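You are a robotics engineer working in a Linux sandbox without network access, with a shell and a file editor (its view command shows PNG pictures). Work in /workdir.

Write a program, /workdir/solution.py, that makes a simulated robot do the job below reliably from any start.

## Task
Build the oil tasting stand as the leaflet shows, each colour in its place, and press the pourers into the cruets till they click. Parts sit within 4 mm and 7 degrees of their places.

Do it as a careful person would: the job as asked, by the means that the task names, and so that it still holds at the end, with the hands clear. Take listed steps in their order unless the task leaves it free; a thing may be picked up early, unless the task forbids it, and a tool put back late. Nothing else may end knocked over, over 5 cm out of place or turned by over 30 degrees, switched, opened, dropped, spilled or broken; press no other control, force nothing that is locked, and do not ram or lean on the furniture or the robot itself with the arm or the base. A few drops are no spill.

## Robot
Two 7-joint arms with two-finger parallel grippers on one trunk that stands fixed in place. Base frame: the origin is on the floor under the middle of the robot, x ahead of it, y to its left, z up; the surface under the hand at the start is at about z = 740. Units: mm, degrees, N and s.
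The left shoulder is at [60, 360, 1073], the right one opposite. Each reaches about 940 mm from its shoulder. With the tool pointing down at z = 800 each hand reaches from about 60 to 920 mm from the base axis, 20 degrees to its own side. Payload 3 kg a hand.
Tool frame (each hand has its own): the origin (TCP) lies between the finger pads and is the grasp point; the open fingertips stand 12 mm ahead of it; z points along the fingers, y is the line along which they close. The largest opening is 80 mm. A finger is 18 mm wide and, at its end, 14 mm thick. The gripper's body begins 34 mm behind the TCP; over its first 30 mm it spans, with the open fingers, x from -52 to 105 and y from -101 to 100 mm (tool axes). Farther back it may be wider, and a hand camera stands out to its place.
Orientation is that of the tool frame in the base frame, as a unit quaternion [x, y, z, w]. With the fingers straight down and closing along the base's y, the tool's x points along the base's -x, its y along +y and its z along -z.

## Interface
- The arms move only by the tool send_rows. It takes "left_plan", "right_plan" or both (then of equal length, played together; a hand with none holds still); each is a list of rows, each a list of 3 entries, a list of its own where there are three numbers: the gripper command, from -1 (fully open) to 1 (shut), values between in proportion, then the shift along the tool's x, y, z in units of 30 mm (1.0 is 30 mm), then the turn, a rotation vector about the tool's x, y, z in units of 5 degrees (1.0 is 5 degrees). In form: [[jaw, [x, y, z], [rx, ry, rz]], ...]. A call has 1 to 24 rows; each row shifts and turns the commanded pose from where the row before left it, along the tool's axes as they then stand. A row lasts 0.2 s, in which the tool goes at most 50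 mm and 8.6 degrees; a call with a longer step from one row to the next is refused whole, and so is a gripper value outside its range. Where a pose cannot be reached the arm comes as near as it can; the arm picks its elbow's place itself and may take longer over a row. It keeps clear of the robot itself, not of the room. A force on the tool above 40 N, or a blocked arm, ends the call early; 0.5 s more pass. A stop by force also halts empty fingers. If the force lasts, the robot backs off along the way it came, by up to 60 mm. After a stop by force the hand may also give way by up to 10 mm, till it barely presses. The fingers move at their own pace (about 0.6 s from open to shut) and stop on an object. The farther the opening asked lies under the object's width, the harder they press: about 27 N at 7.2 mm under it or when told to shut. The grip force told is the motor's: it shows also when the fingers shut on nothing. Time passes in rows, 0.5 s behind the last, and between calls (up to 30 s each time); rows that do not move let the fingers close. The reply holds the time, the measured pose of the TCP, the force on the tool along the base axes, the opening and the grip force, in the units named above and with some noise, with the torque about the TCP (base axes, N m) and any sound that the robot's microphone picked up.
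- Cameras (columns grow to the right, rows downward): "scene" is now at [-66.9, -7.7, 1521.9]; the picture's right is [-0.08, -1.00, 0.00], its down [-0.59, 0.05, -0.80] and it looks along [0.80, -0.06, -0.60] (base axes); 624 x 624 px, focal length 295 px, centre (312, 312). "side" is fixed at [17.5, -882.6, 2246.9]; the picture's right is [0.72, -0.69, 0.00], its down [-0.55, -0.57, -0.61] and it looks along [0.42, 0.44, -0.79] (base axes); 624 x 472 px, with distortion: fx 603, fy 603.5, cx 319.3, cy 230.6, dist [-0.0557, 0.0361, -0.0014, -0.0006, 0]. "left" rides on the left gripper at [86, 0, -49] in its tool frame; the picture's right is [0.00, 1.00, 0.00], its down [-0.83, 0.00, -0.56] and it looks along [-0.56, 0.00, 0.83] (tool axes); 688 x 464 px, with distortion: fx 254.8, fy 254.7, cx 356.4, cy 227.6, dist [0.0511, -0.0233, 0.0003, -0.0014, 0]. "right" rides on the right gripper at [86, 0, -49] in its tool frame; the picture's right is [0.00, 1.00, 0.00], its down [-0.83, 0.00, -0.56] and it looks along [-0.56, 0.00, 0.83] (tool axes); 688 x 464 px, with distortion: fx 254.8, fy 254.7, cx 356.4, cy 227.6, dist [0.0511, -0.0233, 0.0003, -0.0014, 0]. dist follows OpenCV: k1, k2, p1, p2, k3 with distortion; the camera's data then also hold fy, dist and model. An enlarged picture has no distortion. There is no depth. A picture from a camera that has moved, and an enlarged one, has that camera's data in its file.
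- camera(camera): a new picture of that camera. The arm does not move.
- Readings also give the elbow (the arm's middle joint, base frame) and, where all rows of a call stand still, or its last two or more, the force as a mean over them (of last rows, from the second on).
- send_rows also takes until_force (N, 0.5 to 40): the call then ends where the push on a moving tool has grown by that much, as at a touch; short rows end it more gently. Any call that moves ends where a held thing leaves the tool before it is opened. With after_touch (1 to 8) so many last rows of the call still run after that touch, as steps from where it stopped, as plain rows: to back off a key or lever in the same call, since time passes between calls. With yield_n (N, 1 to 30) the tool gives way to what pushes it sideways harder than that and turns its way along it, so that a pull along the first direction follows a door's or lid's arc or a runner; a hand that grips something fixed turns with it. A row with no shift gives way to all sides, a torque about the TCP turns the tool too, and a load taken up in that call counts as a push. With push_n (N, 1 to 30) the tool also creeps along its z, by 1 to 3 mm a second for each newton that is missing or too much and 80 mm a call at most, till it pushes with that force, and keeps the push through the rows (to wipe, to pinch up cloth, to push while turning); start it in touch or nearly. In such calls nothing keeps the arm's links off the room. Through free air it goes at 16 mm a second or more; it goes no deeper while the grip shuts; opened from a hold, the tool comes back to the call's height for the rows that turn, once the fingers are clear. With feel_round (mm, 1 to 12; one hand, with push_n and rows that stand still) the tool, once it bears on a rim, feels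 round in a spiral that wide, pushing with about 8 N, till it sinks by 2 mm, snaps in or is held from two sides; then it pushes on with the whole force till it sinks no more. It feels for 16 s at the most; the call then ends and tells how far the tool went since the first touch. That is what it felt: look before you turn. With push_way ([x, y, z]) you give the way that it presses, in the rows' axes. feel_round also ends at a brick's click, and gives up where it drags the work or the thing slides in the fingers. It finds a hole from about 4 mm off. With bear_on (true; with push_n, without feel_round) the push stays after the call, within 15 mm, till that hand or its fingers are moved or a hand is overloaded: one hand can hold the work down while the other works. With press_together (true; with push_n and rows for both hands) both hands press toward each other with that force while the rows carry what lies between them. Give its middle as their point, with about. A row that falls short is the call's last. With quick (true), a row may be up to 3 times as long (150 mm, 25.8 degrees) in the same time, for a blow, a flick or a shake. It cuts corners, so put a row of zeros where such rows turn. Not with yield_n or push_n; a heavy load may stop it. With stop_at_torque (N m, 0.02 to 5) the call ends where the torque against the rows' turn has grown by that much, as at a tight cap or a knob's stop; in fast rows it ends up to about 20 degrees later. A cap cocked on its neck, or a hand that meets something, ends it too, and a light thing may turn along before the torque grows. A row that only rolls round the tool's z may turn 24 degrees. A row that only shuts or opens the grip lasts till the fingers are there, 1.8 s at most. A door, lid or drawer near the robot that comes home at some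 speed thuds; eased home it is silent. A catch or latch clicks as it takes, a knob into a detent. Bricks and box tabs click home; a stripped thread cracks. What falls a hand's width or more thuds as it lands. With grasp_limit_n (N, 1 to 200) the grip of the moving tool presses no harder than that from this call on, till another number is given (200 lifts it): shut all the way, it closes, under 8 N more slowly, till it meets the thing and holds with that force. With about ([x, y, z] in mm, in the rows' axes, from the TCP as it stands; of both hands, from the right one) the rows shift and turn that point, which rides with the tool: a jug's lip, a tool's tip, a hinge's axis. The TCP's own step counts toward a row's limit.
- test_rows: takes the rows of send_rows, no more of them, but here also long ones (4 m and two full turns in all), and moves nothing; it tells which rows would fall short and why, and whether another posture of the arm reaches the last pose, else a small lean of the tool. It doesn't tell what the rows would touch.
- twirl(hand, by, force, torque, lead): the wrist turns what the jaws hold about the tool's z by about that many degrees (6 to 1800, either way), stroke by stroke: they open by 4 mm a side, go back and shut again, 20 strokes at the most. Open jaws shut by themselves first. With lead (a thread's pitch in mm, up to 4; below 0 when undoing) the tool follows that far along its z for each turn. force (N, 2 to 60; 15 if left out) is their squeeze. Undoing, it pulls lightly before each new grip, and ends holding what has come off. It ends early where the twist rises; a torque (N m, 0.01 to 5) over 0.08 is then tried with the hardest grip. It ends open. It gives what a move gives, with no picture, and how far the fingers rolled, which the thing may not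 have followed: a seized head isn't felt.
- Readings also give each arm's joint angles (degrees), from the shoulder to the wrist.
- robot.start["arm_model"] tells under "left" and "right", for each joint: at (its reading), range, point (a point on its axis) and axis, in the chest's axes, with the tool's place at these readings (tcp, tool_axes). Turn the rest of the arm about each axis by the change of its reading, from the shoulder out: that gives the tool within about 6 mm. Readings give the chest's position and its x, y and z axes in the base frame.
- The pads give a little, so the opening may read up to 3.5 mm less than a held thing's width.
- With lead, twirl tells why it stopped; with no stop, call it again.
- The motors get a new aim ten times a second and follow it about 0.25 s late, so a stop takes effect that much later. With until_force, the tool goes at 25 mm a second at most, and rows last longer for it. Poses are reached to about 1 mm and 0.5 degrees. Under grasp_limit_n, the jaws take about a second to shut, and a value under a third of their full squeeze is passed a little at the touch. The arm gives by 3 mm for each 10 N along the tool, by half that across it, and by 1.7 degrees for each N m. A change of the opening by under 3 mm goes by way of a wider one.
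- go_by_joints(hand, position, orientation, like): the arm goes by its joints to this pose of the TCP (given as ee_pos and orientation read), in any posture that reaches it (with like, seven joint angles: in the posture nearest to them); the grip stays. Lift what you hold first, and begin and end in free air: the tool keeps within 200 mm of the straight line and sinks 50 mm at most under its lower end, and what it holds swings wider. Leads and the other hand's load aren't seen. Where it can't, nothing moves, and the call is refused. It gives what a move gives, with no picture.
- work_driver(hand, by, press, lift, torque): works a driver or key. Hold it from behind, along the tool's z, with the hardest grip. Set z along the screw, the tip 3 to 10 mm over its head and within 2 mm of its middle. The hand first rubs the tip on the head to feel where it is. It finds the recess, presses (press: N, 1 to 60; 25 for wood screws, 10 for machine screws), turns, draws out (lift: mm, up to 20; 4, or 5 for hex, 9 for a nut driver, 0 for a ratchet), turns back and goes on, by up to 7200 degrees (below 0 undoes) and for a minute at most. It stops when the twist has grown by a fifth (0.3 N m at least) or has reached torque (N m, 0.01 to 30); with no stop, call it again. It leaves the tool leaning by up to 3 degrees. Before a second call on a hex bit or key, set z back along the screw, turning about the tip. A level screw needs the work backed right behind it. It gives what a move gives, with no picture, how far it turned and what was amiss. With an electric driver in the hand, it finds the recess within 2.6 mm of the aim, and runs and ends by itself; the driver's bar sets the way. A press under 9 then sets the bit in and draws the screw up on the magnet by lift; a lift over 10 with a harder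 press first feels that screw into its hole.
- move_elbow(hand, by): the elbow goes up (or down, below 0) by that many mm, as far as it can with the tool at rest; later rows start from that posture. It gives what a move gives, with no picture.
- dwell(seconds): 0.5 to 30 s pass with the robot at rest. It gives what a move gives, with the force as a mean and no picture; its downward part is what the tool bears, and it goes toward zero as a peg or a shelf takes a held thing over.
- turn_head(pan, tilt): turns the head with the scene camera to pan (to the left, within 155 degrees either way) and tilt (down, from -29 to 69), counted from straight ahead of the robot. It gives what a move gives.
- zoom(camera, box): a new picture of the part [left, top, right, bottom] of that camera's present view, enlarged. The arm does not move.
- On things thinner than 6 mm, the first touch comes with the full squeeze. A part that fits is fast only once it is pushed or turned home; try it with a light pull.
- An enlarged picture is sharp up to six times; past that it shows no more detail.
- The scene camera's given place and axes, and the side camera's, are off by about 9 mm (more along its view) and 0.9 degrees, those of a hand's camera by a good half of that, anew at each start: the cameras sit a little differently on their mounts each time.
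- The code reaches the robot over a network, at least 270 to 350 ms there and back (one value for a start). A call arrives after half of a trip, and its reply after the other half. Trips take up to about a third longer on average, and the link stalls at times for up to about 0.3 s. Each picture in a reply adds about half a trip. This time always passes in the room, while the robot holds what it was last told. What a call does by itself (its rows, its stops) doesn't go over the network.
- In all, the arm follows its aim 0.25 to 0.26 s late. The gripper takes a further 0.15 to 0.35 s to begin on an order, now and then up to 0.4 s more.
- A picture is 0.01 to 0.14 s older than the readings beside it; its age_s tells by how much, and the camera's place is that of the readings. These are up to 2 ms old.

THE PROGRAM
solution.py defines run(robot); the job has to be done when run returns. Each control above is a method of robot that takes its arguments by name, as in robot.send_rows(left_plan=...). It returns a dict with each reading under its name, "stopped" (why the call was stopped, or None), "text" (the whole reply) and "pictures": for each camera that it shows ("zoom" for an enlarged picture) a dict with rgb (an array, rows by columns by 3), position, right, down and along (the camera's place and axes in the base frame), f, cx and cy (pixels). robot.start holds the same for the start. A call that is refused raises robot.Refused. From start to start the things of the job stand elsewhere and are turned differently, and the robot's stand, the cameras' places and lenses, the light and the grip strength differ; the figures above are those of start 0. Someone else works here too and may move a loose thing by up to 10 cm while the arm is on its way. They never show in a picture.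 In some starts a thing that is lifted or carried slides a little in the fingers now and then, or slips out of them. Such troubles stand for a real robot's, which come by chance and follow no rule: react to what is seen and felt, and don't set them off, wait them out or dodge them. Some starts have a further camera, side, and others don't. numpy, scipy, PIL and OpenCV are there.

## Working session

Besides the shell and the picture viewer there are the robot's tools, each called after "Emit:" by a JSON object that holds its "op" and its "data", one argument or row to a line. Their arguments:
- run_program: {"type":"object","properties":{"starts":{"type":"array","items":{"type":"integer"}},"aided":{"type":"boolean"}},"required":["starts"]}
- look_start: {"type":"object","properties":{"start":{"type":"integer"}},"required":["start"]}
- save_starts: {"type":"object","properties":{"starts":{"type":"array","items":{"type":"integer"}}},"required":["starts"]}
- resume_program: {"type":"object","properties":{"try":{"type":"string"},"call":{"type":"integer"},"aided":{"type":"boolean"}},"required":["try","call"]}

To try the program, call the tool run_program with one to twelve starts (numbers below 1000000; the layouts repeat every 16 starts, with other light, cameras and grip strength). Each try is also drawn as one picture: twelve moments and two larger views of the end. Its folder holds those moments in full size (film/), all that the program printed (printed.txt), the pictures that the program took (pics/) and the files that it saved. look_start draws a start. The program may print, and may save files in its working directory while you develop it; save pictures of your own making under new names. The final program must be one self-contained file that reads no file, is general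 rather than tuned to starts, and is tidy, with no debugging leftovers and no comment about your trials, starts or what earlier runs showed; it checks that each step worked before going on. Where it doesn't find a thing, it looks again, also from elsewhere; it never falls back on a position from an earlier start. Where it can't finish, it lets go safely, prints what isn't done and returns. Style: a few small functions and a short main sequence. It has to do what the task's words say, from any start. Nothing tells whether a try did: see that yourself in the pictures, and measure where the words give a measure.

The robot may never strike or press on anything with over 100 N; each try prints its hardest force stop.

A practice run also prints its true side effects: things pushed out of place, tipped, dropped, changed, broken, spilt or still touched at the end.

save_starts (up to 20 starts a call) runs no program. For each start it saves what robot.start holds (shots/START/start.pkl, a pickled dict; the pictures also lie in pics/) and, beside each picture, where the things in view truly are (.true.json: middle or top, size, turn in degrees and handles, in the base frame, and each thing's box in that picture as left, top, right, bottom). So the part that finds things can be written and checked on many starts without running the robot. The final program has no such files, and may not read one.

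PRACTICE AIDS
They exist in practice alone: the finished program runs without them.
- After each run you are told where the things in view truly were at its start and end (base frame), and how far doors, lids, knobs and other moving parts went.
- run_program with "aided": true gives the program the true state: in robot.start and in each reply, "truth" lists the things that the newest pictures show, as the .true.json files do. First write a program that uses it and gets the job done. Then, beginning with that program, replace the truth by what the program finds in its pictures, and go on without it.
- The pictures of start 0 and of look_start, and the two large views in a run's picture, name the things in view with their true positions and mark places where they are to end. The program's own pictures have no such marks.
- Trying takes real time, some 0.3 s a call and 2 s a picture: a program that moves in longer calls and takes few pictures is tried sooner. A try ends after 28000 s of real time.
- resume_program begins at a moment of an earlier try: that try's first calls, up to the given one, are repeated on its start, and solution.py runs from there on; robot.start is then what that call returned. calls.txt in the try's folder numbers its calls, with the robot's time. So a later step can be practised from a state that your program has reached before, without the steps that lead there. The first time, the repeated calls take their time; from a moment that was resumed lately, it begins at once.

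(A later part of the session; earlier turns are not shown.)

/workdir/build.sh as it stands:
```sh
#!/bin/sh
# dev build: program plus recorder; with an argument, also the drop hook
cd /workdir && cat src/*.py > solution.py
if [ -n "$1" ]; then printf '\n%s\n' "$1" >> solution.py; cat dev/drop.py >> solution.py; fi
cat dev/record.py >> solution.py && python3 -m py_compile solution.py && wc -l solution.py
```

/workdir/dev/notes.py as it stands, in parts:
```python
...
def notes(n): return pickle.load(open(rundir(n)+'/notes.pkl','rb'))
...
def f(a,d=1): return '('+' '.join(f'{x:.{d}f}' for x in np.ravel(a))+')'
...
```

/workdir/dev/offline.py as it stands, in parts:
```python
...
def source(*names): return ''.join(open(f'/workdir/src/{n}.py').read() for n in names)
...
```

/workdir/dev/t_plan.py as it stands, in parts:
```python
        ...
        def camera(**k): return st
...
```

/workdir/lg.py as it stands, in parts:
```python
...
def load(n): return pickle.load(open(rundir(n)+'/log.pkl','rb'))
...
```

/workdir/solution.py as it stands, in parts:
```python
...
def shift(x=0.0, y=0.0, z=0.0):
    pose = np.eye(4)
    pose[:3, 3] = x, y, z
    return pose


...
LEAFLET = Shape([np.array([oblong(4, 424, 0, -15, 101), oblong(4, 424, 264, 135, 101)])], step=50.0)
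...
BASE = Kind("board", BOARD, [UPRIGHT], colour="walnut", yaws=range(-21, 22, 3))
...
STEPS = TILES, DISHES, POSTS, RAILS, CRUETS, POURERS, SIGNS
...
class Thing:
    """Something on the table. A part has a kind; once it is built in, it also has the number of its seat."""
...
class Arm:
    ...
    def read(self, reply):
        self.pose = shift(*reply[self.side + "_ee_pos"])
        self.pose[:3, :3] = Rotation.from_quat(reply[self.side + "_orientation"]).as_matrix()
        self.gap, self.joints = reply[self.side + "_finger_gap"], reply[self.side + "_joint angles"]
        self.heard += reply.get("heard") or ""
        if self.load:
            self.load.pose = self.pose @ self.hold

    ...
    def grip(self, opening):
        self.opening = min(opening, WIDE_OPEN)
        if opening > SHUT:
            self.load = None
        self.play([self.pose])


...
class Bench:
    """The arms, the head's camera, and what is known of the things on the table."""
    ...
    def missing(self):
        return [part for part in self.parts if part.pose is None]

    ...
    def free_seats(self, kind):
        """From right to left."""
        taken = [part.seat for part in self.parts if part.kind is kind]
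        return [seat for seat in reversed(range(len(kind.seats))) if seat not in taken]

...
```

```bash
cd /workdir; export OMP_NUM_THREADS=1 OPENBLAS_NUM_THREADS=1; cat > dev/mk_resume.py <<'EOF'
"""Dev build that goes on from the state at a trouble of an earlier try: RUN START [troubleIdx] [kinds]"""
from notes import *
import base64
n=(int(sys.argv[1]),int(sys.argv[2])); L=load(n)
e=[e for e in notes(n) if e['tag']=='trouble'][int(sys.argv[3]) if len(sys.argv)>3 else 0]; print(e['call'],e['more'])
plan=[p for p in notes(n) if p['tag']=='plan' and p['call']<=e['call']][-1]
side=plan['more'][0]; j=e['call']
while side+'_ee_pos' not in L[j][2]: j-=1
st=dict(e['state'],last=shift(*L[j][2][side+'_ee_pos']),step=plan['name'].split()[-1])
hook=f'''

import base64, pickle
ST = pickle.loads(base64.b64decode({base64.b64encode(pickle.dumps(st))!r}))
KINDS = {{k.name: k for k in STEPS + (BASE,)}}
_init0, _build0 = Bench.__init__, build
def _init1(self, robot):
    robot.start = dict(robot.start, pictures={{s: robot.camera(camera=s)['pictures'][s] for s in ('left', 'right')}})
    _init0(self, robot)
Bench.__init__ = _init1
def get_ready(b):
    b.table, b.colours, b.step = ST['table'], ST['colours'], KINDS[ST['step']]
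    for c in [b.head] + [a.camera for a in b.arms]: c.error, c.white = ST['cams'][c.name]
    th = [Thing(KINDS[k].shape, p, c, KINDS[k], s) if isinstance(k, str) else Thing(KINDS[k[0]].rack if k else LEAFLET, p) for k, c, p, s in ST['things']]
    b.board, b.parts, b.fixtures = th[0], th[1:21], th[21:]
    for p in b.missing(): p.last = ST['last']
    for a in b.arms: a.grip(50)
def build(b, kind):
    if b.free_seats(kind) and kind.name in {(sys.argv[4] if len(sys.argv)>4 else st['step'])!r}: _build0(b, kind)
'''
open('solution.py','w').write(source(*sorted(f[:-3] for f in os.listdir('src') if f.endswith('.py')))+hook+open('dev/record.py').read())
EOF
python3 dev/mk_resume.py 21 513; sed -n 93,99p runs/021_start513/calls.txt | cut -c1-200
```

```text
95 ('the green tile is no longer in the fingers',)
93 212.4 s send_rows
94 214.1 s send_rows
95 215.9 s send_rows
96 216.3 s zoom
97 219.8 s send_rows
98 220.2 s zoom
99 220.8 s zoom
```

Emit:
{"op": "resume_program", "data": {
  "try": "021_start513",
  "call": 95,
  "aided": true
}}

```text
start 513: the program ran to its end; ended at 403 s after 84 calls; force stops 0; side effects: none; picture: runs/022_start513/film.png
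truly, at the start (base frame, mm): oak post middle [850.0, 165.0, 782.0], turned -103.0 degrees; oak post middle [878.0, -247.0, 782.0], turned -80.0 degrees; cruet rail middle [884.0, -43.0, 757.0], turned -90.0 degrees; lemon oil cruet middle [845.0, 260.0, 797.0], turned -126.0 degrees; dipping dish middle [725.0, -289.0, 755.0], turned -111.0 degrees; lemon tile middle [740.0, -465.0, 765.0], turned -90.0 degrees; basil oil cruet middle [678.0, 304.0, 797.0], turned -60.0 degrees; dipping dish middle [622.0, -294.0, 755.0], turned -72.0 degrees; basil tile middle [640.0, -465.0, 765.0], turned -90.0 degrees; chilli oil cruet middle [833.0, 365.0, 797.0], turned -77.0 degrees; dipping dish middle [727.0, -380.0, 755.0], turned -89.0 degrees; chilli tile middle [790.0, -465.0, 765.0], turned -90.0 degrees; garlic oil cruet middle [712.0, 412.0, 797.0], turned -67.0 degrees; dipping dish middle [639.0, -378.0, 755.0], turned -104.0 degrees; garlic tile middle [690.0, -465.0, 765.0], turned -90.0 degrees; tasting sign middle [865.0, -385.0, 855.0], turned -90.0 degrees
truly, at the end (base frame, mm): oak post middle [850.0, 165.0, 782.0], turned -103.0 degrees; oak post middle [878.0, -247.0, 782.0], turned -80.0 degrees; cruet rail middle [884.0, -43.0, 757.0], turned -90.0 degrees; lemon oil cruet middle [845.0, 260.0, 797.0], turned -126.0 degrees; dipping dish middle [725.0, -289.0, 755.0], turned -111.0 degrees; lemon tile middle [639.0, 52.0, 770.0], turned -90.0 degrees; basil oil cruet middle [678.0, 304.0, 797.0], turned -60.0 degrees; dipping dish middle [622.0, -294.0, 755.0], turned -72.0 degrees; basil tile middle [639.0, -16.0, 770.0], turned 90.0 degrees; chilli oil cruet middle [833.0, 365.0, 797.0], turned -77.0 degrees; dipping dish middle [727.0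, -380.0, 755.0], turned -89.0 degrees; chilli tile middle [638.0, -84.0, 770.0], turned -90.0 degrees; garlic oil cruet middle [712.0, 412.0, 797.0], turned -67.0 degrees; dipping dish middle [639.0, -378.0, 755.0], turned -103.0 degrees; garlic tile middle [639.0, -152.0, 770.0], turned -90.0 degrees; tasting sign middle [865.0, -385.0, 855.0], turned -90.0 degrees
Not done: yellow dish, green dish, red dish, blue dish, oak post, oak post, oak rail, yellow cruet, green cruet, red cruet, blue cruet, steel pourer, steel pourer, steel pourer, steel pourer, slate sign.
calls 85 robot time 402.8 cpu 44
```

```bash
cd /workdir; ./build.sh
```

```text
1570 solution.py
```

Emit:
{"op": "run_program", "data": {
  "starts": [608,609,610,611,612,613,614,615,616,617,618,619],
  "aided": true
}}

```text
start 608: the program ran to its end; ended at 888 s after 469 calls; force stops 0; side effects: none; picture: runs/023_start608/film.png
truly, at the start (base frame, mm): oak post middle [848.0, 142.0, 782.0], turned -98.0 degrees; oak post middle [883.0, -280.0, 782.0], turned -117.0 degrees; cruet rail middle [883.0, -76.0, 757.0], turned -92.0 degrees; lemon oil cruet middle [827.0, 255.0, 797.0], turned -85.0 degrees; dipping dish middle [695.0, -299.0, 755.0], turned -79.0 degrees; lemon tile middle [740.0, -465.0, 765.0], turned -90.0 degrees; basil oil cruet middle [668.0, 296.0, 797.0], turned -106.0 degrees; dipping dish middle [572.0, -210.0, 755.0], turned -115.0 degrees; basil tile middle [640.0, -465.0, 765.0], turned -90.0 degrees; chilli oil cruet middle [836.0, 407.0, 797.0], turned -83.0 degrees; dipping dish middle [766.0, -381.0, 755.0], turned -80.0 degrees; chilli tile middle [790.0, -465.0, 765.0], turned -90.0 degrees; garlic oil cruet middle [765.0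, 387.0, 797.0], turned -90.0 degrees; dipping dish middle [609.0, -313.0, 755.0], turned -100.0 degrees; garlic tile middle [690.0, -465.0, 765.0], turned -90.0 degrees; tasting sign middle [865.0, -385.0, 855.0], turned -90.0 degrees
truly, at the end (base frame, mm): oak post middle [754.0, 106.0, 792.0], turned -90.0 degrees; oak post middle [755.0, -206.0, 792.0], turned -90.0 degrees; cruet rail middle [755.0, -51.0, 821.0], turned -90.0 degrees; lemon oil cruet middle [757.0, 51.0, 821.0], turned -101.0 degrees; dipping dish middle [685.0, 52.0, 765.0], turned -29.0 degrees; lemon tile middle [638.0, 52.0, 770.0], turned -90.0 degrees; basil oil cruet middle [755.0, -17.0, 821.0], turned -121.0 degrees; dipping dish middle [685.0, -16.0, 765.0], turned -85.0 degrees; basil tile middle [638.0, -16.0, 770.0], turned -90.0 degrees; chilli oil cruet middle [757.0, -85.0, 821.0], turned -128.0 degrees; dipping dish middle [685.0, -84.0, 765.0], turned -5.0 degrees; chilli tile middle [638.0, -84.0, 770.0], turned -90.0 degrees; garlic oil cruet middle [756.0, -151.0, 821.0], turned -135.0 degrees; dipping dish middle [685.0, -153.0, 765.0], turned -84.0 degrees; garlic tile middle [638.0, -153.0, 770.0], turned -90.0 degrees; tasting sign middle [798.0, -50.0, 860.0], turned -91.0 degrees
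Trouble: the yellow dish is not where it was.
The stand is built.
calls 470 robot time 888.0 cpu 121

start 609: the program ran to its end; ended at 988 s after 525 calls; force stops 0; side effects: none; picture: runs/023_start609/film.png
truly, at the start (base frame, mm): oak post middle [850.0, 165.0, 782.0], turned -103.0 degrees; oak post middle [878.0, -247.0, 782.0], turned -80.0 degrees; cruet rail middle [884.0, -43.0, 757.0], turned -90.0 degrees; lemon oil cruet middle [845.0, 260.0, 797.0], turned -126.0 degrees; dipping dish middle [725.0, -289.0, 755.0], turned -111.0 degrees; lemon tile middle [740.0, -465.0, 765.0], turned -90.0 degrees; basil oil cruet middle [678.0, 304.0, 797.0], turned -60.0 degrees; dipping dish middle [622.0, -294.0, 755.0], turned -72.0 degrees; basil tile middle [640.0, -465.0, 765.0], turned -90.0 degrees; chilli oil cruet middle [833.0, 365.0, 797.0], turned -77.0 degrees; dipping dish middle [727.0, -380.0, 755.0], turned -89.0 degrees; chilli tile middle [790.0, -465.0, 765.0], turned -90.0 degrees; garlic oil cruet middle [712.0, 412.0, 797.0], turned -67.0 degrees; dipping dish middle [639.0, -378.0, 755.0], turned -104.0 degrees; garlic tile middle [690.0, -465.0, 765.0], turned -90.0 degrees; tasting sign middle [865.0, -385.0, 855.0], turned -90.0 degrees
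truly, at the end (base frame, mm): oak post middle [754.0, 106.0, 792.0], turned -90.0 degrees; oak post middle [755.0, -206.0, 792.0], turned -90.0 degrees; cruet rail middle [754.0, -50.0, 821.0], turned -90.0 degrees; lemon oil cruet middle [755.0, 53.0, 822.0], turned -141.0 degrees; dipping dish middle [684.0, 51.0, 765.0], turned -79.0 degrees; lemon tile middle [638.0, 52.0, 770.0], turned -90.0 degrees; basil oil cruet middle [753.0, -17.0, 821.0], turned -75.0 degrees; dipping dish middle [684.0, -15.0, 765.0], turned -41.0 degrees; basil tile middle [638.0, -16.0, 770.0], turned -90.0 degrees; chilli oil cruet middle [755.0, -85.0, 821.0], turned -122.0 degrees; dipping dish middle [685.0, -84.0, 765.0], turned -28.0 degrees; chilli tile middle [639.0, -84.0, 770.0], turned -90.0 degrees; garlic oil cruet middle [755.0, -151.0, 821.0], turned -111.0 degrees; dipping dish middle [685.0, -152.0, 765.0], turned -88.0 degrees; garlic tile middle [639.0, -153.0, 770.0], turned -90.0 degrees; tasting sign middle [798.0, -50.0, 860.0], turned -90.0 degrees
The stand is built.
calls 526 robot time 988.0 cpu 113

start 610: the program ran to its end; ended at 927 s after 465 calls; force stops 0; side effects: none; picture: runs/023_start610/film.png
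truly, at the start (base frame, mm): oak post middle [829.0, 190.0, 782.0], turned -76.0 degrees; oak post middle [831.0, -287.0, 782.0], turned -115.0 degrees; cruet rail middle [886.0, -80.0, 757.0], turned -92.0 degrees; lemon oil cruet middle [940.0, 288.0, 797.0], turned -96.0 degrees; dipping dish middle [741.0, -303.0, 755.0], turned -107.0 degrees; lemon tile middle [740.0, -465.0, 765.0], turned -90.0 degrees; basil oil cruet middle [821.0, 281.0, 797.0], turned -76.0 degrees; dipping dish middle [655.0, -304.0, 755.0], turned -120.0 degrees; basil tile middle [640.0, -465.0, 765.0], turned -90.0 degrees; chilli oil cruet middle [838.0, 389.0, 797.0], turned -118.0 degrees; dipping dish middle [801.0, -382.0, 755.0], turned -75.0 degrees; chilli tile middle [790.0, -465.0, 765.0], turned -90.0 degrees; garlic oil cruet middle [628.0, 255.0, 797.0], turned -102.0 degrees; dipping dish middle [608.0, -385.0, 755.0], turned -86.0 degrees; garlic tile middle [690.0, -465.0, 765.0], turned -90.0 degrees; tasting sign middle [865.0, -385.0, 855.0], turned -90.0 degrees
truly, at the end (base frame, mm): oak post middle [755.0, 105.0, 792.0], turned -90.0 degrees; oak post middle [755.0, -207.0, 792.0], turned -90.0 degrees; cruet rail middle [756.0, -51.0, 821.0], turned -90.0 degrees; lemon oil cruet middle [756.0, 50.0, 821.0], turned -111.0 degrees; dipping dish middle [685.0, 52.0, 765.0], turned -76.0 degrees; lemon tile middle [639.0, 52.0, 770.0], turned -90.0 degrees; basil oil cruet middle [756.0, -18.0, 821.0], turned -90.0 degrees; dipping dish middle [686.0, -16.0, 765.0], turned -105.0 degrees; basil tile middle [639.0, -16.0, 770.0], turned -90.0 degrees; chilli oil cruet middle [755.0, -84.0, 821.0], turned -163.0 degrees; dipping dish middle [686.0,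 -84.0, 765.0], turned -45.0 degrees; chilli tile middle [639.0, -84.0, 770.0], turned -90.0 degrees; garlic oil cruet middle [755.0, -153.0, 821.0], turned -132.0 degrees; dipping dish middle [686.0, -152.0, 765.0], turned -41.0 degrees; garlic tile middle [639.0, -153.0, 770.0], turned -90.0 degrees; tasting sign middle [798.0, -50.0, 860.0], turned -90.0 degrees
The stand is built.
calls 466 robot time 926.4 cpu 122

start 611: the program ran to its end; ended at 984 s after 512 calls; force stops 0; side effects: none; picture: runs/023_start611/film.png
truly, at the start (base frame, mm): oak post middle [837.0, 213.0, 782.0], turned -115.0 degrees; oak post middle [893.0, -275.0, 782.0], turned -108.0 degrees; cruet rail middle [892.0, -49.0, 757.0], turned -89.0 degrees; lemon oil cruet middle [921.0, 269.0, 797.0], turned -117.0 degrees; dipping dish middle [750.0, -303.0, 755.0], turned -61.0 degrees; lemon tile middle [740.0, -465.0, 765.0], turned -90.0 degrees; basil oil cruet middle [757.0, 285.0, 797.0], turned -103.0 degrees; dipping dish middle [662.0, -292.0, 755.0], turned -119.0 degrees; basil tile middle [640.0, -465.0, 765.0], turned -90.0 degrees; chilli oil cruet middle [833.0, 324.0, 797.0], turned -104.0 degrees; dipping dish middle [732.0, -397.0, 755.0], turned -112.0 degrees; chilli tile middle [790.0, -465.0, 765.0], turned -90.0 degrees; garlic oil cruet middle [674.0, 300.0, 797.0], turned -129.0 degrees; dipping dish middle [574.0, -385.0, 755.0], turned -119.0 degrees; garlic tile middle [690.0, -465.0, 765.0], turned -90.0 degrees; tasting sign middle [865.0, -385.0, 855.0], turned -90.0 degrees
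truly, at the end (base frame, mm): oak post middle [755.0, 105.0, 793.0], turned -90.0 degrees; oak post middle [755.0, -207.0, 793.0], turned -90.0 degrees; cruet rail middle [756.0, -52.0, 821.0], turned -90.0 degrees; lemon oil cruet middle [757.0, 49.0, 821.0], turned -129.0 degrees; dipping dish middle [684.0, 51.0, 765.0], turned -31.0 degrees; lemon tile middle [638.0, 51.0, 770.0], turned -90.0 degrees; basil oil cruet middle [756.0, -19.0, 821.0], turned -117.0 degrees; dipping dish middle [685.0, -17.0, 765.0], turned -89.0 degrees; basil tile middle [638.0, -16.0, 770.0], turned -90.0 degrees; chilli oil cruet middle [754.0, -85.0, 821.0], turned -134.0 degrees; dipping dish middle [686.0, -84.0, 765.0], turned -7.0 degrees; chilli tile middle [638.0, -85.0, 770.0], turned -90.0 degrees; garlic oil cruet middle [756.0, -153.0, 821.0], turned -160.0 degrees; dipping dish middle [684.0, -152.0, 765.0], turned -89.0 degrees; garlic tile middle [639.0, -153.0, 770.0], turned -90.0 degrees; tasting sign middle [798.0, -51.0, 860.0], turned -91.0 degrees
The stand is built.
calls 513 robot time 984.2 cpu 108

start 612: the program ran to its end; ended at 868 s after 463 calls; force stops 0; side effects: none; picture: runs/023_start612/film.png
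truly, at the start (base frame, mm): oak post middle [900.0, 145.0, 782.0], turned -70.0 degrees; oak post middle [820.0, -312.0, 782.0], turned -100.0 degrees; cruet rail middle [869.0, -70.0, 757.0], turned -92.0 degrees; lemon oil cruet middle [901.0, 247.0, 797.0], turned -76.0 degrees; dipping dish middle [725.0, -281.0, 755.0], turned -53.0 degrees; lemon tile middle [740.0, -465.0, 765.0], turned -90.0 degrees; basil oil cruet middle [831.0, 283.0, 797.0], turned -75.0 degrees; dipping dish middle [557.0, -252.0, 755.0], turned -91.0 degrees; basil tile middle [640.0, -465.0, 765.0], turned -90.0 degrees; chilli oil cruet middle [749.0, 284.0, 797.0], turned -101.0 degrees; dipping dish middle [707.0, -380.0, 755.0], turned -79.0 degrees; chilli tile middle [790.0, -465.0, 765.0], turned -90.0 degrees; garlic oil cruet middle [758.0, 385.0, 797.0], turned -97.0 degrees; dipping dish middle [579.0, -370.0, 755.0], turned -100.0 degrees; garlic tile middle [690.0, -465.0, 765.0], turned -90.0 degrees; tasting sign middle [865.0, -385.0, 855.0], turned -90.0 degrees
truly, at the end (base frame, mm): oak post middle [755.0, 105.0, 792.0], turned -90.0 degrees; oak post middle [753.0, -207.0, 792.0], turned -90.0 degrees; cruet rail middle [754.0, -51.0, 821.0], turned -90.0 degrees; lemon oil cruet middle [756.0, 51.0, 821.0], turned -90.0 degrees; dipping dish middle [685.0, 51.0, 765.0], turned 22.0 degrees; lemon tile middle [638.0, 51.0, 770.0], turned -90.0 degrees; basil oil cruet middle [754.0, -18.0, 821.0], turned -89.0 degrees; dipping dish middle [685.0, -16.0, 765.0], turned -62.0 degrees; basil tile middle [638.0, -16.0, 770.0], turned -90.0 degrees; chilli oil cruet middle [752.0, -85.0, 821.0], turned -131.0 degrees; dipping dish middle [685.0, -85.0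, 765.0], turned -20.0 degrees; chilli tile middle [638.0, -84.0, 770.0], turned -90.0 degrees; garlic oil cruet middle [752.0, -153.0, 821.0], turned -141.0 degrees; dipping dish middle [684.0, -153.0, 765.0], turned -70.0 degrees; garlic tile middle [637.0, -153.0, 770.0], turned -90.0 degrees; tasting sign middle [797.0, -51.0, 860.0], turned -90.0 degrees
The stand is built.
calls 464 robot time 868.1 cpu 108

start 613: the program ran to its end; ended at 930 s after 483 calls; force stops 0; side effects: none; picture: runs/023_start613/film.png
truly, at the start (base frame, mm): oak post middle [830.0, 179.0, 782.0], turned -76.0 degrees; oak post middle [860.0, -269.0, 782.0], turned -102.0 degrees; cruet rail middle [867.0, -64.0, 757.0], turned -90.0 degrees; lemon oil cruet middle [926.0, 230.0, 797.0], turned -99.0 degrees; dipping dish middle [797.0, -299.0, 755.0], turned -113.0 degrees; lemon tile middle [740.0, -465.0, 765.0], turned -90.0 degrees; basil oil cruet middle [856.0, 247.0, 797.0], turned -115.0 degrees; dipping dish middle [656.0, -272.0, 755.0], turned -88.0 degrees; basil tile middle [640.0, -465.0, 765.0], turned -90.0 degrees; chilli oil cruet middle [777.0, 250.0, 797.0], turned -68.0 degrees; dipping dish middle [721.0, -378.0, 755.0], turned -106.0 degrees; chilli tile middle [790.0, -465.0, 765.0], turned -90.0 degrees; garlic oil cruet middle [703.0, 367.0, 797.0], turned -79.0 degrees; dipping dish middle [617.0, -367.0, 755.0], turned -59.0 degrees; garlic tile middle [690.0, -465.0, 765.0], turned -90.0 degrees; tasting sign middle [865.0, -385.0, 855.0], turned -90.0 degrees
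truly, at the end (base frame, mm): oak post middle [754.0, 106.0, 792.0], turned -90.0 degrees; oak post middle [755.0, -206.0, 792.0], turned -90.0 degrees; cruet rail middle [754.0, -50.0, 821.0], turned -90.0 degrees; lemon oil cruet middle [754.0, 51.0, 821.0], turned -114.0 degrees; dipping dish middle [685.0, 53.0, 765.0], turned -82.0 degrees; lemon tile middle [638.0, 51.0, 770.0], turned -90.0 degrees; basil oil cruet middle [755.0, -14.0, 821.0], turned -129.0 degrees; dipping dish middle [684.0, -15.0, 765.0], turned 6.0 degrees; basil tile middle [638.0, -16.0, 770.0], turned -90.0 degrees; chilli oil cruet middle [754.0, -84.0, 821.0], turned -97.0 degrees; dipping dish middle [685.0, -83.0, 765.0], turned -61.0 degrees; chilli tile middle [638.0, -84.0, 770.0], turned -90.0 degrees; garlic oil cruet middle [756.0, -151.0, 821.0], turned -124.0 degrees; dipping dish middle [685.0, -152.0, 765.0], turned -44.0 degrees; garlic tile middle [639.0, -152.0, 770.0], turned -90.0 degrees; tasting sign middle [797.0, -241.0, 796.0], turned -89.0 degrees
Trouble: the slate sign is no longer in the fingers.
Trouble: no sign can be found and reached.
Trouble: no sign can be found and reached.
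Giving up: the sign step cannot be finished.
Not done: slate sign.
calls 484 robot time 929.3 cpu 144

start 614: the program ran to its end; ended at 940 s after 504 calls; force stops 0; side effects: none; picture: runs/023_start614/film.png
truly, at the start (base frame, mm): oak post middle [802.0, 264.0, 782.0], turned -64.0 degrees; oak post middle [830.0, -263.0, 782.0], turned -115.0 degrees; cruet rail middle [875.0, -53.0, 757.0], turned -91.0 degrees; lemon oil cruet middle [899.0, 251.0, 797.0], turned -74.0 degrees; dipping dish middle [734.0, -291.0, 755.0], turned -119.0 degrees; lemon tile middle [740.0, -465.0, 765.0], turned -90.0 degrees; basil oil cruet middle [746.0, 289.0, 797.0], turned -93.0 degrees; dipping dish middle [578.0, -210.0, 755.0], turned -84.0 degrees; basil tile middle [640.0, -465.0, 765.0], turned -90.0 degrees; chilli oil cruet middle [960.0, 350.0, 797.0], turned -101.0 degrees; dipping dish middle [717.0, -373.0, 755.0], turned -90.0 degrees; chilli tile middle [790.0, -465.0, 765.0], turned -90.0 degrees; garlic oil cruet middle [823.0, 398.0, 797.0], turned -70.0 degrees; dipping dish middle [612.0, -359.0, 755.0], turned -94.0 degrees; garlic tile middle [690.0, -465.0, 765.0], turned -90.0 degrees; tasting sign middle [865.0, -385.0, 855.0], turned -90.0 degrees
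truly, at the end (base frame, mm): oak post middle [755.0, 105.0, 792.0], turned -91.0 degrees; oak post middle [754.0, -207.0, 792.0], turned -90.0 degrees; cruet rail middle [755.0, -51.0, 821.0], turned -90.0 degrees; lemon oil cruet middle [756.0, 50.0, 821.0], turned -88.0 degrees; dipping dish middle [684.0, 52.0, 765.0], turned -88.0 degrees; lemon tile middle [639.0, 52.0, 770.0], turned -90.0 degrees; basil oil cruet middle [756.0, -18.0, 821.0], turned -107.0 degrees; dipping dish middle [685.0, -16.0, 765.0], turned -53.0 degrees; basil tile middle [638.0, -17.0, 770.0], turned -90.0 degrees; chilli oil cruet middle [754.0, -85.0, 821.0], turned -130.0 degrees; dipping dish middle [684.0, -84.0, 765.0], turned -61.0 degrees; chilli tile middle [638.0, -85.0, 770.0], turned -90.0 degrees; garlic oil cruet middle [756.0, -153.0, 821.0], turned -114.0 degrees; dipping dish middle [685.0, -152.0, 765.0], turned -79.0 degrees; garlic tile middle [638.0, -152.0, 770.0], turned -90.0 degrees; tasting sign middle [798.0, -51.0, 860.0], turned -91.0 degrees
The stand is built.
calls 505 robot time 939.6 cpu 110

start 615: the program ran to its end; ended at 919 s after 491 calls; force stops 0; side effects: none; picture: runs/023_start615/film.png
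truly, at the start (base frame, mm): oak post middle [829.0, 180.0, 782.0], turned -66.0 degrees; oak post middle [826.0, -346.0, 782.0], turned -126.0 degrees; cruet rail middle [884.0, -73.0, 757.0], turned -90.0 degrees; lemon oil cruet middle [830.0, 262.0, 797.0], turned -78.0 degrees; dipping dish middle [723.0, -306.0, 755.0], turned -90.0 degrees; lemon tile middle [740.0, -465.0, 765.0], turned -90.0 degrees; basil oil cruet middle [725.0, 276.0, 797.0], turned -128.0 degrees; dipping dish middle [642.0, -279.0, 755.0], turned -83.0 degrees; basil tile middle [640.0, -465.0, 765.0], turned -90.0 degrees; chilli oil cruet middle [916.0, 376.0, 797.0], turned -92.0 degrees; dipping dish middle [737.0, -386.0, 755.0], turned -111.0 degrees; chilli tile middle [790.0, -465.0, 765.0], turned -90.0 degrees; garlic oil cruet middle [844.0, 360.0, 797.0], turned -69.0 degrees; dipping dish middle [566.0, -369.0, 755.0], turned -92.0 degrees; garlic tile middle [690.0, -465.0, 765.0], turned -90.0 degrees; tasting sign middle [865.0, -385.0, 855.0], turned -90.0 degrees
truly, at the end (base frame, mm): oak post middle [756.0, 106.0, 793.0], turned -90.0 degrees; oak post middle [754.0, -206.0, 792.0], turned -90.0 degrees; cruet rail middle [755.0, -51.0, 821.0], turned -91.0 degrees; lemon oil cruet middle [757.0, 50.0, 821.0], turned -92.0 degrees; dipping dish middle [686.0, 52.0, 765.0], turned -60.0 degrees; lemon tile middle [639.0, 52.0, 770.0], turned -90.0 degrees; basil oil cruet middle [755.0, -18.0, 821.0], turned -143.0 degrees; dipping dish middle [686.0, -16.0, 765.0], turned -8.0 degrees; basil tile middle [639.0, -16.0, 770.0], turned -90.0 degrees; chilli oil cruet middle [754.0, -84.0, 821.0], turned -136.0 degrees; dipping dish middle [684.0, -85.0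, 765.0], turned -36.0 degrees; chilli tile middle [639.0, -84.0, 770.0], turned -90.0 degrees; garlic oil cruet middle [754.0, -153.0, 821.0], turned -114.0 degrees; dipping dish middle [685.0, -152.0, 765.0], turned -62.0 degrees; garlic tile middle [639.0, -152.0, 770.0], turned -90.0 degrees; tasting sign middle [798.0, -50.0, 860.0], turned -90.0 degrees
The stand is built.
calls 492 robot time 918.8 cpu 109

start 616: the program ran to its end; ended at 935 s after 517 calls; force stops 0; side effects: none; picture: runs/023_start616/film.png
truly, at the start (base frame, mm): oak post middle [849.0, 195.0, 782.0], turned -80.0 degrees; oak post middle [903.0, -286.0, 782.0], turned -60.0 degrees; cruet rail middle [886.0, -42.0, 757.0], turned -91.0 degrees; lemon oil cruet middle [902.0, 272.0, 797.0], turned -93.0 degrees; dipping dish middle [764.0, -297.0, 755.0], turned -91.0 degrees; lemon tile middle [740.0, -465.0, 765.0], turned -90.0 degrees; basil oil cruet middle [694.0, 298.0, 797.0], turned -114.0 degrees; dipping dish middle [648.0, -284.0, 755.0], turned -116.0 degrees; basil tile middle [640.0, -465.0, 765.0], turned -90.0 degrees; chilli oil cruet middle [803.0, 255.0, 797.0], turned -60.0 degrees; dipping dish middle [777.0, -394.0, 755.0], turned -97.0 degrees; chilli tile middle [790.0, -465.0, 765.0], turned -90.0 degrees; garlic oil cruet middle [807.0, 398.0, 797.0], turned -69.0 degrees; dipping dish middle [578.0, -413.0, 755.0], turned -102.0 degrees; garlic tile middle [690.0, -465.0, 765.0], turned -90.0 degrees; tasting sign middle [865.0, -385.0, 855.0], turned -90.0 degrees
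truly, at the end (base frame, mm): oak post middle [755.0, 106.0, 793.0], turned -90.0 degrees; oak post middle [755.0, -206.0, 793.0], turned -90.0 degrees; cruet rail middle [755.0, -50.0, 821.0], turned -90.0 degrees; lemon oil cruet middle [757.0, 52.0, 821.0], turned -108.0 degrees; dipping dish middle [685.0, 52.0, 765.0], turned -61.0 degrees; lemon tile middle [638.0, 52.0, 770.0], turned -90.0 degrees; basil oil cruet middle [756.0, -16.0, 821.0], turned -128.0 degrees; dipping dish middle [685.0, -16.0, 765.0], turned -56.0 degrees; basil tile middle [639.0, -17.0, 770.0], turned -90.0 degrees; chilli oil cruet middle [754.0, -84.0, 821.0], turned -90.0 degrees; dipping dish middle [684.0, -83.0, 765.0], turned -21.0 degrees; chilli tile middle [638.0, -84.0, 770.0], turned -90.0 degrees; garlic oil cruet middle [755.0, -152.0, 821.0], turned -114.0 degrees; dipping dish middle [685.0, -152.0, 765.0], turned -72.0 degrees; garlic tile middle [639.0, -153.0, 770.0], turned -90.0 degrees; tasting sign middle [798.0, -50.0, 860.0], turned -90.0 degrees
The stand is built.
calls 518 robot time 934.7 cpu 118

start 617: the program ran to its end; ended at 961 s after 499 calls; force stops 0; side effects: none; picture: runs/023_start617/film.png
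truly, at the start (base frame, mm): oak post middle [822.0, 173.0, 782.0], turned -70.0 degrees; oak post middle [876.0, -281.0, 782.0], turned -64.0 degrees; cruet rail middle [878.0, -65.0, 757.0], turned -89.0 degrees; lemon oil cruet middle [944.0, 203.0, 797.0], turned -68.0 degrees; dipping dish middle [578.0, -161.0, 755.0], turned -73.0 degrees; lemon tile middle [740.0, -465.0, 765.0], turned -90.0 degrees; basil oil cruet middle [682.0, 281.0, 797.0], turned -108.0 degrees; dipping dish middle [579.0, -250.0, 755.0], turned -92.0 degrees; basil tile middle [640.0, -465.0, 765.0], turned -90.0 degrees; chilli oil cruet middle [870.0, 263.0, 797.0], turned -73.0 degrees; dipping dish middle [810.0, -374.0, 755.0], turned -93.0 degrees; chilli tile middle [790.0, -465.0, 765.0], turned -90.0 degrees; garlic oil cruet middle [700.0, 362.0, 797.0], turned -65.0 degrees; dipping dish middle [615.0, -347.0, 755.0], turned -52.0 degrees; garlic tile middle [690.0, -465.0, 765.0], turned -90.0 degrees; tasting sign middle [865.0, -385.0, 855.0], turned -90.0 degrees
truly, at the end (base frame, mm): oak post middle [755.0, 107.0, 792.0], turned -90.0 degrees; oak post middle [755.0, -204.0, 792.0], turned -90.0 degrees; cruet rail middle [755.0, -48.0, 821.0], turned -90.0 degrees; lemon oil cruet middle [755.0, 53.0, 821.0], turned -84.0 degrees; dipping dish middle [685.0, 54.0, 765.0], turned -58.0 degrees; lemon tile middle [638.0, 53.0, 770.0], turned -90.0 degrees; basil oil cruet middle [757.0, -15.0, 821.0], turned -127.0 degrees; dipping dish middle [684.0, -14.0, 765.0], turned -61.0 degrees; basil tile middle [638.0, -15.0, 770.0], turned -90.0 degrees; chilli oil cruet middle [755.0, -81.0, 821.0], turned -100.0 degrees; dipping dish middle [686.0, -83.0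, 765.0], turned -32.0 degrees; chilli tile middle [639.0, -83.0, 770.0], turned -89.0 degrees; garlic oil cruet middle [755.0, -151.0, 821.0], turned -110.0 degrees; dipping dish middle [685.0, -150.0, 765.0], turned -22.0 degrees; garlic tile middle [639.0, -150.0, 770.0], turned -90.0 degrees; tasting sign middle [798.0, -49.0, 860.0], turned -90.0 degrees
The stand is built.
calls 500 robot time 960.9 cpu 116

start 618: the program ran to its end; ended at 976 s after 513 calls; force stops 0; side effects: none; picture: runs/023_start618/film.png
truly, at the start (base frame, mm): oak post middle [844.0, 186.0, 782.0], turned -75.0 degrees; oak post middle [825.0, -269.0, 782.0], turned -88.0 degrees; cruet rail middle [875.0, -50.0, 757.0], turned -90.0 degrees; lemon oil cruet middle [920.0, 263.0, 797.0], turned -91.0 degrees; dipping dish middle [739.0, -302.0, 755.0], turned -78.0 degrees; lemon tile middle [740.0, -465.0, 765.0], turned -90.0 degrees; basil oil cruet middle [753.0, 243.0, 797.0], turned -103.0 degrees; dipping dish middle [581.0, -196.0, 755.0], turned -80.0 degrees; basil tile middle [640.0, -465.0, 765.0], turned -90.0 degrees; chilli oil cruet middle [901.0, 336.0, 797.0], turned -118.0 degrees; dipping dish middle [617.0, -290.0, 755.0], turned -83.0 degrees; chilli tile middle [790.0, -465.0, 765.0], turned -90.0 degrees; garlic oil cruet middle [635.0, 399.0, 797.0], turned -99.0 degrees; dipping dish middle [610.0, -375.0, 755.0], turned -98.0 degrees; garlic tile middle [690.0, -465.0, 765.0], turned -90.0 degrees; tasting sign middle [865.0, -385.0, 855.0], turned -90.0 degrees
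truly, at the end (base frame, mm): oak post middle [757.0, 106.0, 793.0], turned -90.0 degrees; oak post middle [756.0, -206.0, 793.0], turned -90.0 degrees; cruet rail middle [758.0, -51.0, 821.0], turned -90.0 degrees; lemon oil cruet middle [760.0, 51.0, 821.0], turned -106.0 degrees; dipping dish middle [686.0, 51.0, 765.0], turned -48.0 degrees; lemon tile middle [639.0, 52.0, 770.0], turned -90.0 degrees; basil oil cruet middle [760.0, -17.0, 821.0], turned -118.0 degrees; dipping dish middle [685.0, -15.0, 765.0], turned -49.0 degrees; basil tile middle [639.0, -16.0, 770.0], turned -90.0 degrees; chilli oil cruet middle [759.0, -84.0, 821.0], turned -163.0 degrees; dipping dish middle [685.0, -83.0, 765.0], turned -53.0 degrees; chilli tile middle [639.0, -84.0, 770.0], turned -90.0 degrees; garlic oil cruet middle [757.0, -153.0, 821.0], turned -144.0 degrees; dipping dish middle [685.0, -151.0, 765.0], turned -98.0 degrees; garlic tile middle [639.0, -152.0, 770.0], turned -90.0 degrees; tasting sign middle [798.0, -50.0, 860.0], turned -90.0 degrees
The stand is built.
calls 514 robot time 975.6 cpu 112

start 619: the program ran to its end; ended at 932 s after 486 calls; force stops 0; side effects: none; picture: runs/023_start619/film.png
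truly, at the start (base frame, mm): oak post middle [852.0, 200.0, 782.0], turned -61.0 degrees; oak post middle [897.0, -264.0, 782.0], turned -104.0 degrees; cruet rail middle [887.0, -50.0, 757.0], turned -83.0 degrees; lemon oil cruet middle [847.0, 278.0, 797.0], turned -64.0 degrees; dipping dish middle [788.0, -315.0, 755.0], turned -103.0 degrees; lemon tile middle [740.0, -465.0, 765.0], turned -90.0 degrees; basil oil cruet middle [744.0, 281.0, 797.0], turned -82.0 degrees; dipping dish middle [583.0, -203.0, 755.0], turned -89.0 degrees; basil tile middle [640.0, -465.0, 765.0], turned -90.0 degrees; chilli oil cruet middle [877.0, 394.0, 797.0], turned -79.0 degrees; dipping dish middle [716.0, -394.0, 755.0], turned -121.0 degrees; chilli tile middle [790.0, -465.0, 765.0], turned -90.0 degrees; garlic oil cruet middle [761.0, 371.0, 797.0], turned -72.0 degrees; dipping dish middle [648.0, -308.0, 755.0], turned -122.0 degrees; garlic tile middle [690.0, -465.0, 765.0], turned -90.0 degrees; tasting sign middle [865.0, -385.0, 855.0], turned -90.0 degrees
truly, at the end (base frame, mm): oak post middle [756.0, 105.0, 793.0], turned -90.0 degrees; oak post middle [756.0, -206.0, 793.0], turned -90.0 degrees; cruet rail middle [758.0, -51.0, 821.0], turned -90.0 degrees; lemon oil cruet middle [758.0, 50.0, 822.0], turned -80.0 degrees; dipping dish middle [684.0, 52.0, 765.0], turned -73.0 degrees; lemon tile middle [638.0, 52.0, 770.0], turned -90.0 degrees; basil oil cruet middle [758.0, -17.0, 821.0], turned -95.0 degrees; dipping dish middle [685.0, -16.0, 765.0], turned -59.0 degrees; basil tile middle [638.0, -16.0, 770.0], turned -90.0 degrees; chilli oil cruet middle [759.0, -85.0, 821.0], turned -124.0 degrees; dipping dish middle [686.0, -85.0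, 765.0], turned -30.0 degrees; chilli tile middle [639.0, -85.0, 770.0], turned -90.0 degrees; garlic oil cruet middle [757.0, -152.0, 821.0], turned -117.0 degrees; dipping dish middle [685.0, -153.0, 765.0], turned -122.0 degrees; garlic tile middle [639.0, -152.0, 770.0], turned -90.0 degrees; tasting sign middle [798.0, -50.0, 860.0], turned -89.0 degrees
The stand is built.
calls 487 robot time 931.8 cpu 109
```

```bash
cd /workdir; export OMP_NUM_THREADS=1 OPENBLAS_NUM_THREADS=1; python3 dev/notes.py "
for s in range(608,620): digest((23,s))
n=(23,618); L=load(n); prev={}
pl=[(e['call'],e['name']) for e in notes(n) if e['tag']=='plan']
for i,l in enumerate(L):
    for t in l[2].get('truth',[]) if l[0]=='zoom' else []:
        c=t['centre']
        if 740<c[0]<770 and -230<c[1]<130 and c[2]<826 and t['name'].split()[-1] in('post','rail','cruet'):
            k=(t['name'],round(c[1]/30)); v=(c[0],c[1],c[2],t['tilt'])
            if prev.get(k)!=v: print(i,[p for p in pl if p[0]<=i][-1],t['name'],v); prev[k]=v
" | cut -c1-420
```

```text
608 140:gdiR TROUBLE | 240:oraR hold0.66(3 -0 -3)12 | 293:rcrL after0.60(3 -3)'' | 381:spoR host0.58(4 -2)
609 34:btiR l13.3 l13.5 l14.0 l14.0 l13.4 | 73:rtiR l13.2 | 134:bdiR l9.6 y-0.1 | 170:gdiR l8.5 y-0.5 | 206:opoR hold0.57(0 -1 -5)1 l8.4 y-4.4 | 247:opoL l11.9 l13.2 l12.5 l12.5 l14.0 l12.9 f-0.3 | 286:oraR hold0.66(1 -1 -0)14 | 338:rcrL after0.63(1 -3)'' | 431:spoR host0.59(0 -3) | 494:ssiR pre0.44 hold0.58(1 2 -1)0 host0.75(2 -1) l12.2 l12.4 after0.53(-0 -6)''
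610 124:gdiR l8.9 y6.0 hold0.75(3 1 0)7 | 237:oraR hold0.72(2 0 -1)8 | 307:gcrL after0.63(3 -1)'' | 445:ssiR hold0.49(-1 0 -2)1
611 34:btiR l14.2 | 96:ytiR l13.7 l13.4 l14.1 l14.1 l14.0 | 207:opoR l12.6 l13.4 | 254:oraR hold0.65(5 -0 -4)26 | 327:gcrL hold0.57(-2 1 -0)1 | 345:ycrL host0.63(2 -1) | 475:ssiR l12.0 l12.0 l11.7 l11.9
612 91:ytiR l14.5 | 131:rdiR l8.9 y0.0 | 151:gdiR l7.1 y-1.6 | 187:opoR hold0.58(1 1 -3)1 | 223:oraR hold0.59(1 1 1)11 | 345:spoR pre0.55 | 442:ssiR after0.56(-0 -3)''
613 85:ytiR l13.6 l13.9 l14.5 l14.1 | 137:rdiR l8.5 y-0.0 | 245:oraR hold0.65(2 0 -1)11 | 451:ssiR TROUBLE TROUBLE TROUBLE
614 54:rtiR l14.4 l13.8 l14.3 l12.7 | 108:ytiR l13.6 l13.8 l14.5 l14.3 l14.4 | 164:rdiR l9.5 y-0.2 | 183:gdiR l8.9 y2.5 | 236:opoL l13.4 l13.2 l14.5 | 266:oraR hold0.63(2 -1 -2)7 | 485:ssiR hold0.53(-0 1 -2)1 after0.42(-0 -1)''
615 91:ytiR l14.2 l14.1 l14.1 | 235:opoR hold0.53(0 -0 -3)1 | 252:oraR hold0.60(1 0 -2)11 | 324:gcrL hold0.53(-2 1 -0)1 | 343:ycrL after0.57(3 -1)'' | 461:ssiR hold0.48(-1 -2 -2)1 host0.54(0 2) l11.5 l9.8 y-2.7
616 36:btiR l12.4 | 256:opoR hold0.54(1 -0 -3)2 | 274:oraR hold0.63(5 0 -2)12 | 325:rcrL hold0.57(-2 2 0)1 | 447:spoL hold0.48(1 -0 1)7 l2.9 y2.2 p0.0
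617 38:btiR l14.9 | 60:rtiR l14.2 l14.5 l14.4 l14.6 l14.2 l13.7 f0.4 | 136:bdiR l9.6 y0.1 | 155:gdiR pre0.60 | 231:opoR hold0.67(-2 5 -16)2 | 272:oraR hold0.72(3 -0 -1)8 | 343:gcrL after0.62(3 -1)'' | 362:ycrL host0.55(3 -1) l2.0 | 479:ssiR hold0.60(-2 -1 -2)0
618 37:btiR l13.9 l14.0 l14.0 l14.0 l13.8 | 116:ytiR l13.3 | 195:ydiR l10.0 y-0.1 | 215:opoR l12.4 l12.8 l12.3 l13.7 | 272:oraR hold0.66(1 -1 -0)13 | 493:ssiR after0.49(-1 3)''
619 109:bdiR l9.3 y7.9 l8.3 y7.1 l2.0 y1.4 | 139:rdiR l8.8 y0.0 | 212:opoL l13.8 l13.3 l12.5 l13.4 l14.1 l13.5 f-0.2 | 305:rcrL after0.57(3 -2)'' | 325:gcrL host0.52(2 -1) | 398:spoR host0.63(3 -2) | 465:ssiR pre0.43 after0.48(-0 3)''
227 (215, 'oak post') oak post (755.0, -206.0, 818.0, 0)
250 (215, 'oak post') oak post (755.0, -207.0, 792.0, 0)
264 (251, 'oak post') oak post (755.0, 106.0, 819.0, 0)
271 (251, 'oak post') oak post (755.0, 106.0, 792.0, 0)
295 (272, 'oak rail') oak post (755.0, -206.0, 792.0, 0)
295 (272, 'oak rail') cruet rail (756.0, -50.0, 821.0, 0)
327 (307, 'blue cruet') oak post (756.0, 106.0, 793.0, 1)
327 (307, 'blue cruet') oak post (756.0, -206.0, 793.0, 1)
327 (307, 'blue cruet') cruet rail (757.0, -50.0, 821.0, 1)
327 (307, 'blue cruet') garlic oil cruet (758.0, -151.0, 821.0, 0)
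347 (328, 'red cruet') oak post (757.0, 106.0, 793.0, 2)
347 (328, 'red cruet') oak post (756.0, -206.0, 793.0, 2)
347 (328, 'red cruet') cruet rail (758.0, -50.0, 821.0, 2)
347 (328, 'red cruet') chilli oil cruet (759.0, -84.0, 821.0, 0)
366 (348, 'green cruet') oak post (757.0, 106.0, 793.0, 3)
366 (348, 'green cruet') oak post (757.0, -206.0, 793.0, 3)
366 (348, 'green cruet') cruet rail (759.0, -51.0, 821.0, 3)
366 (348, 'green cruet') basil oil cruet (759.0, -18.0, 821.0, 0)
386 (367, 'yellow cruet') lemon oil cruet (760.0, 51.0, 822.0, 0)
417 (398, 'steel pourer') oak post (756.0, -206.0, 793.0, 2)
417 (398, 'steel pourer') cruet rail (758.0, -51.0, 821.0, 2)
417 (398, 'steel pourer') lemon oil cruet (760.0, 50.0, 821.0, 0)
417 (398, 'steel pourer') garlic oil cruet (757.0, -153.0, 821.0, 0)
468 (448, 'steel pourer') basil oil cruet (760.0, -17.0, 821.0, 0)
487 (469, 'steel pourer') lemon oil cruet (760.0, 51.0, 821.0, 0)
```

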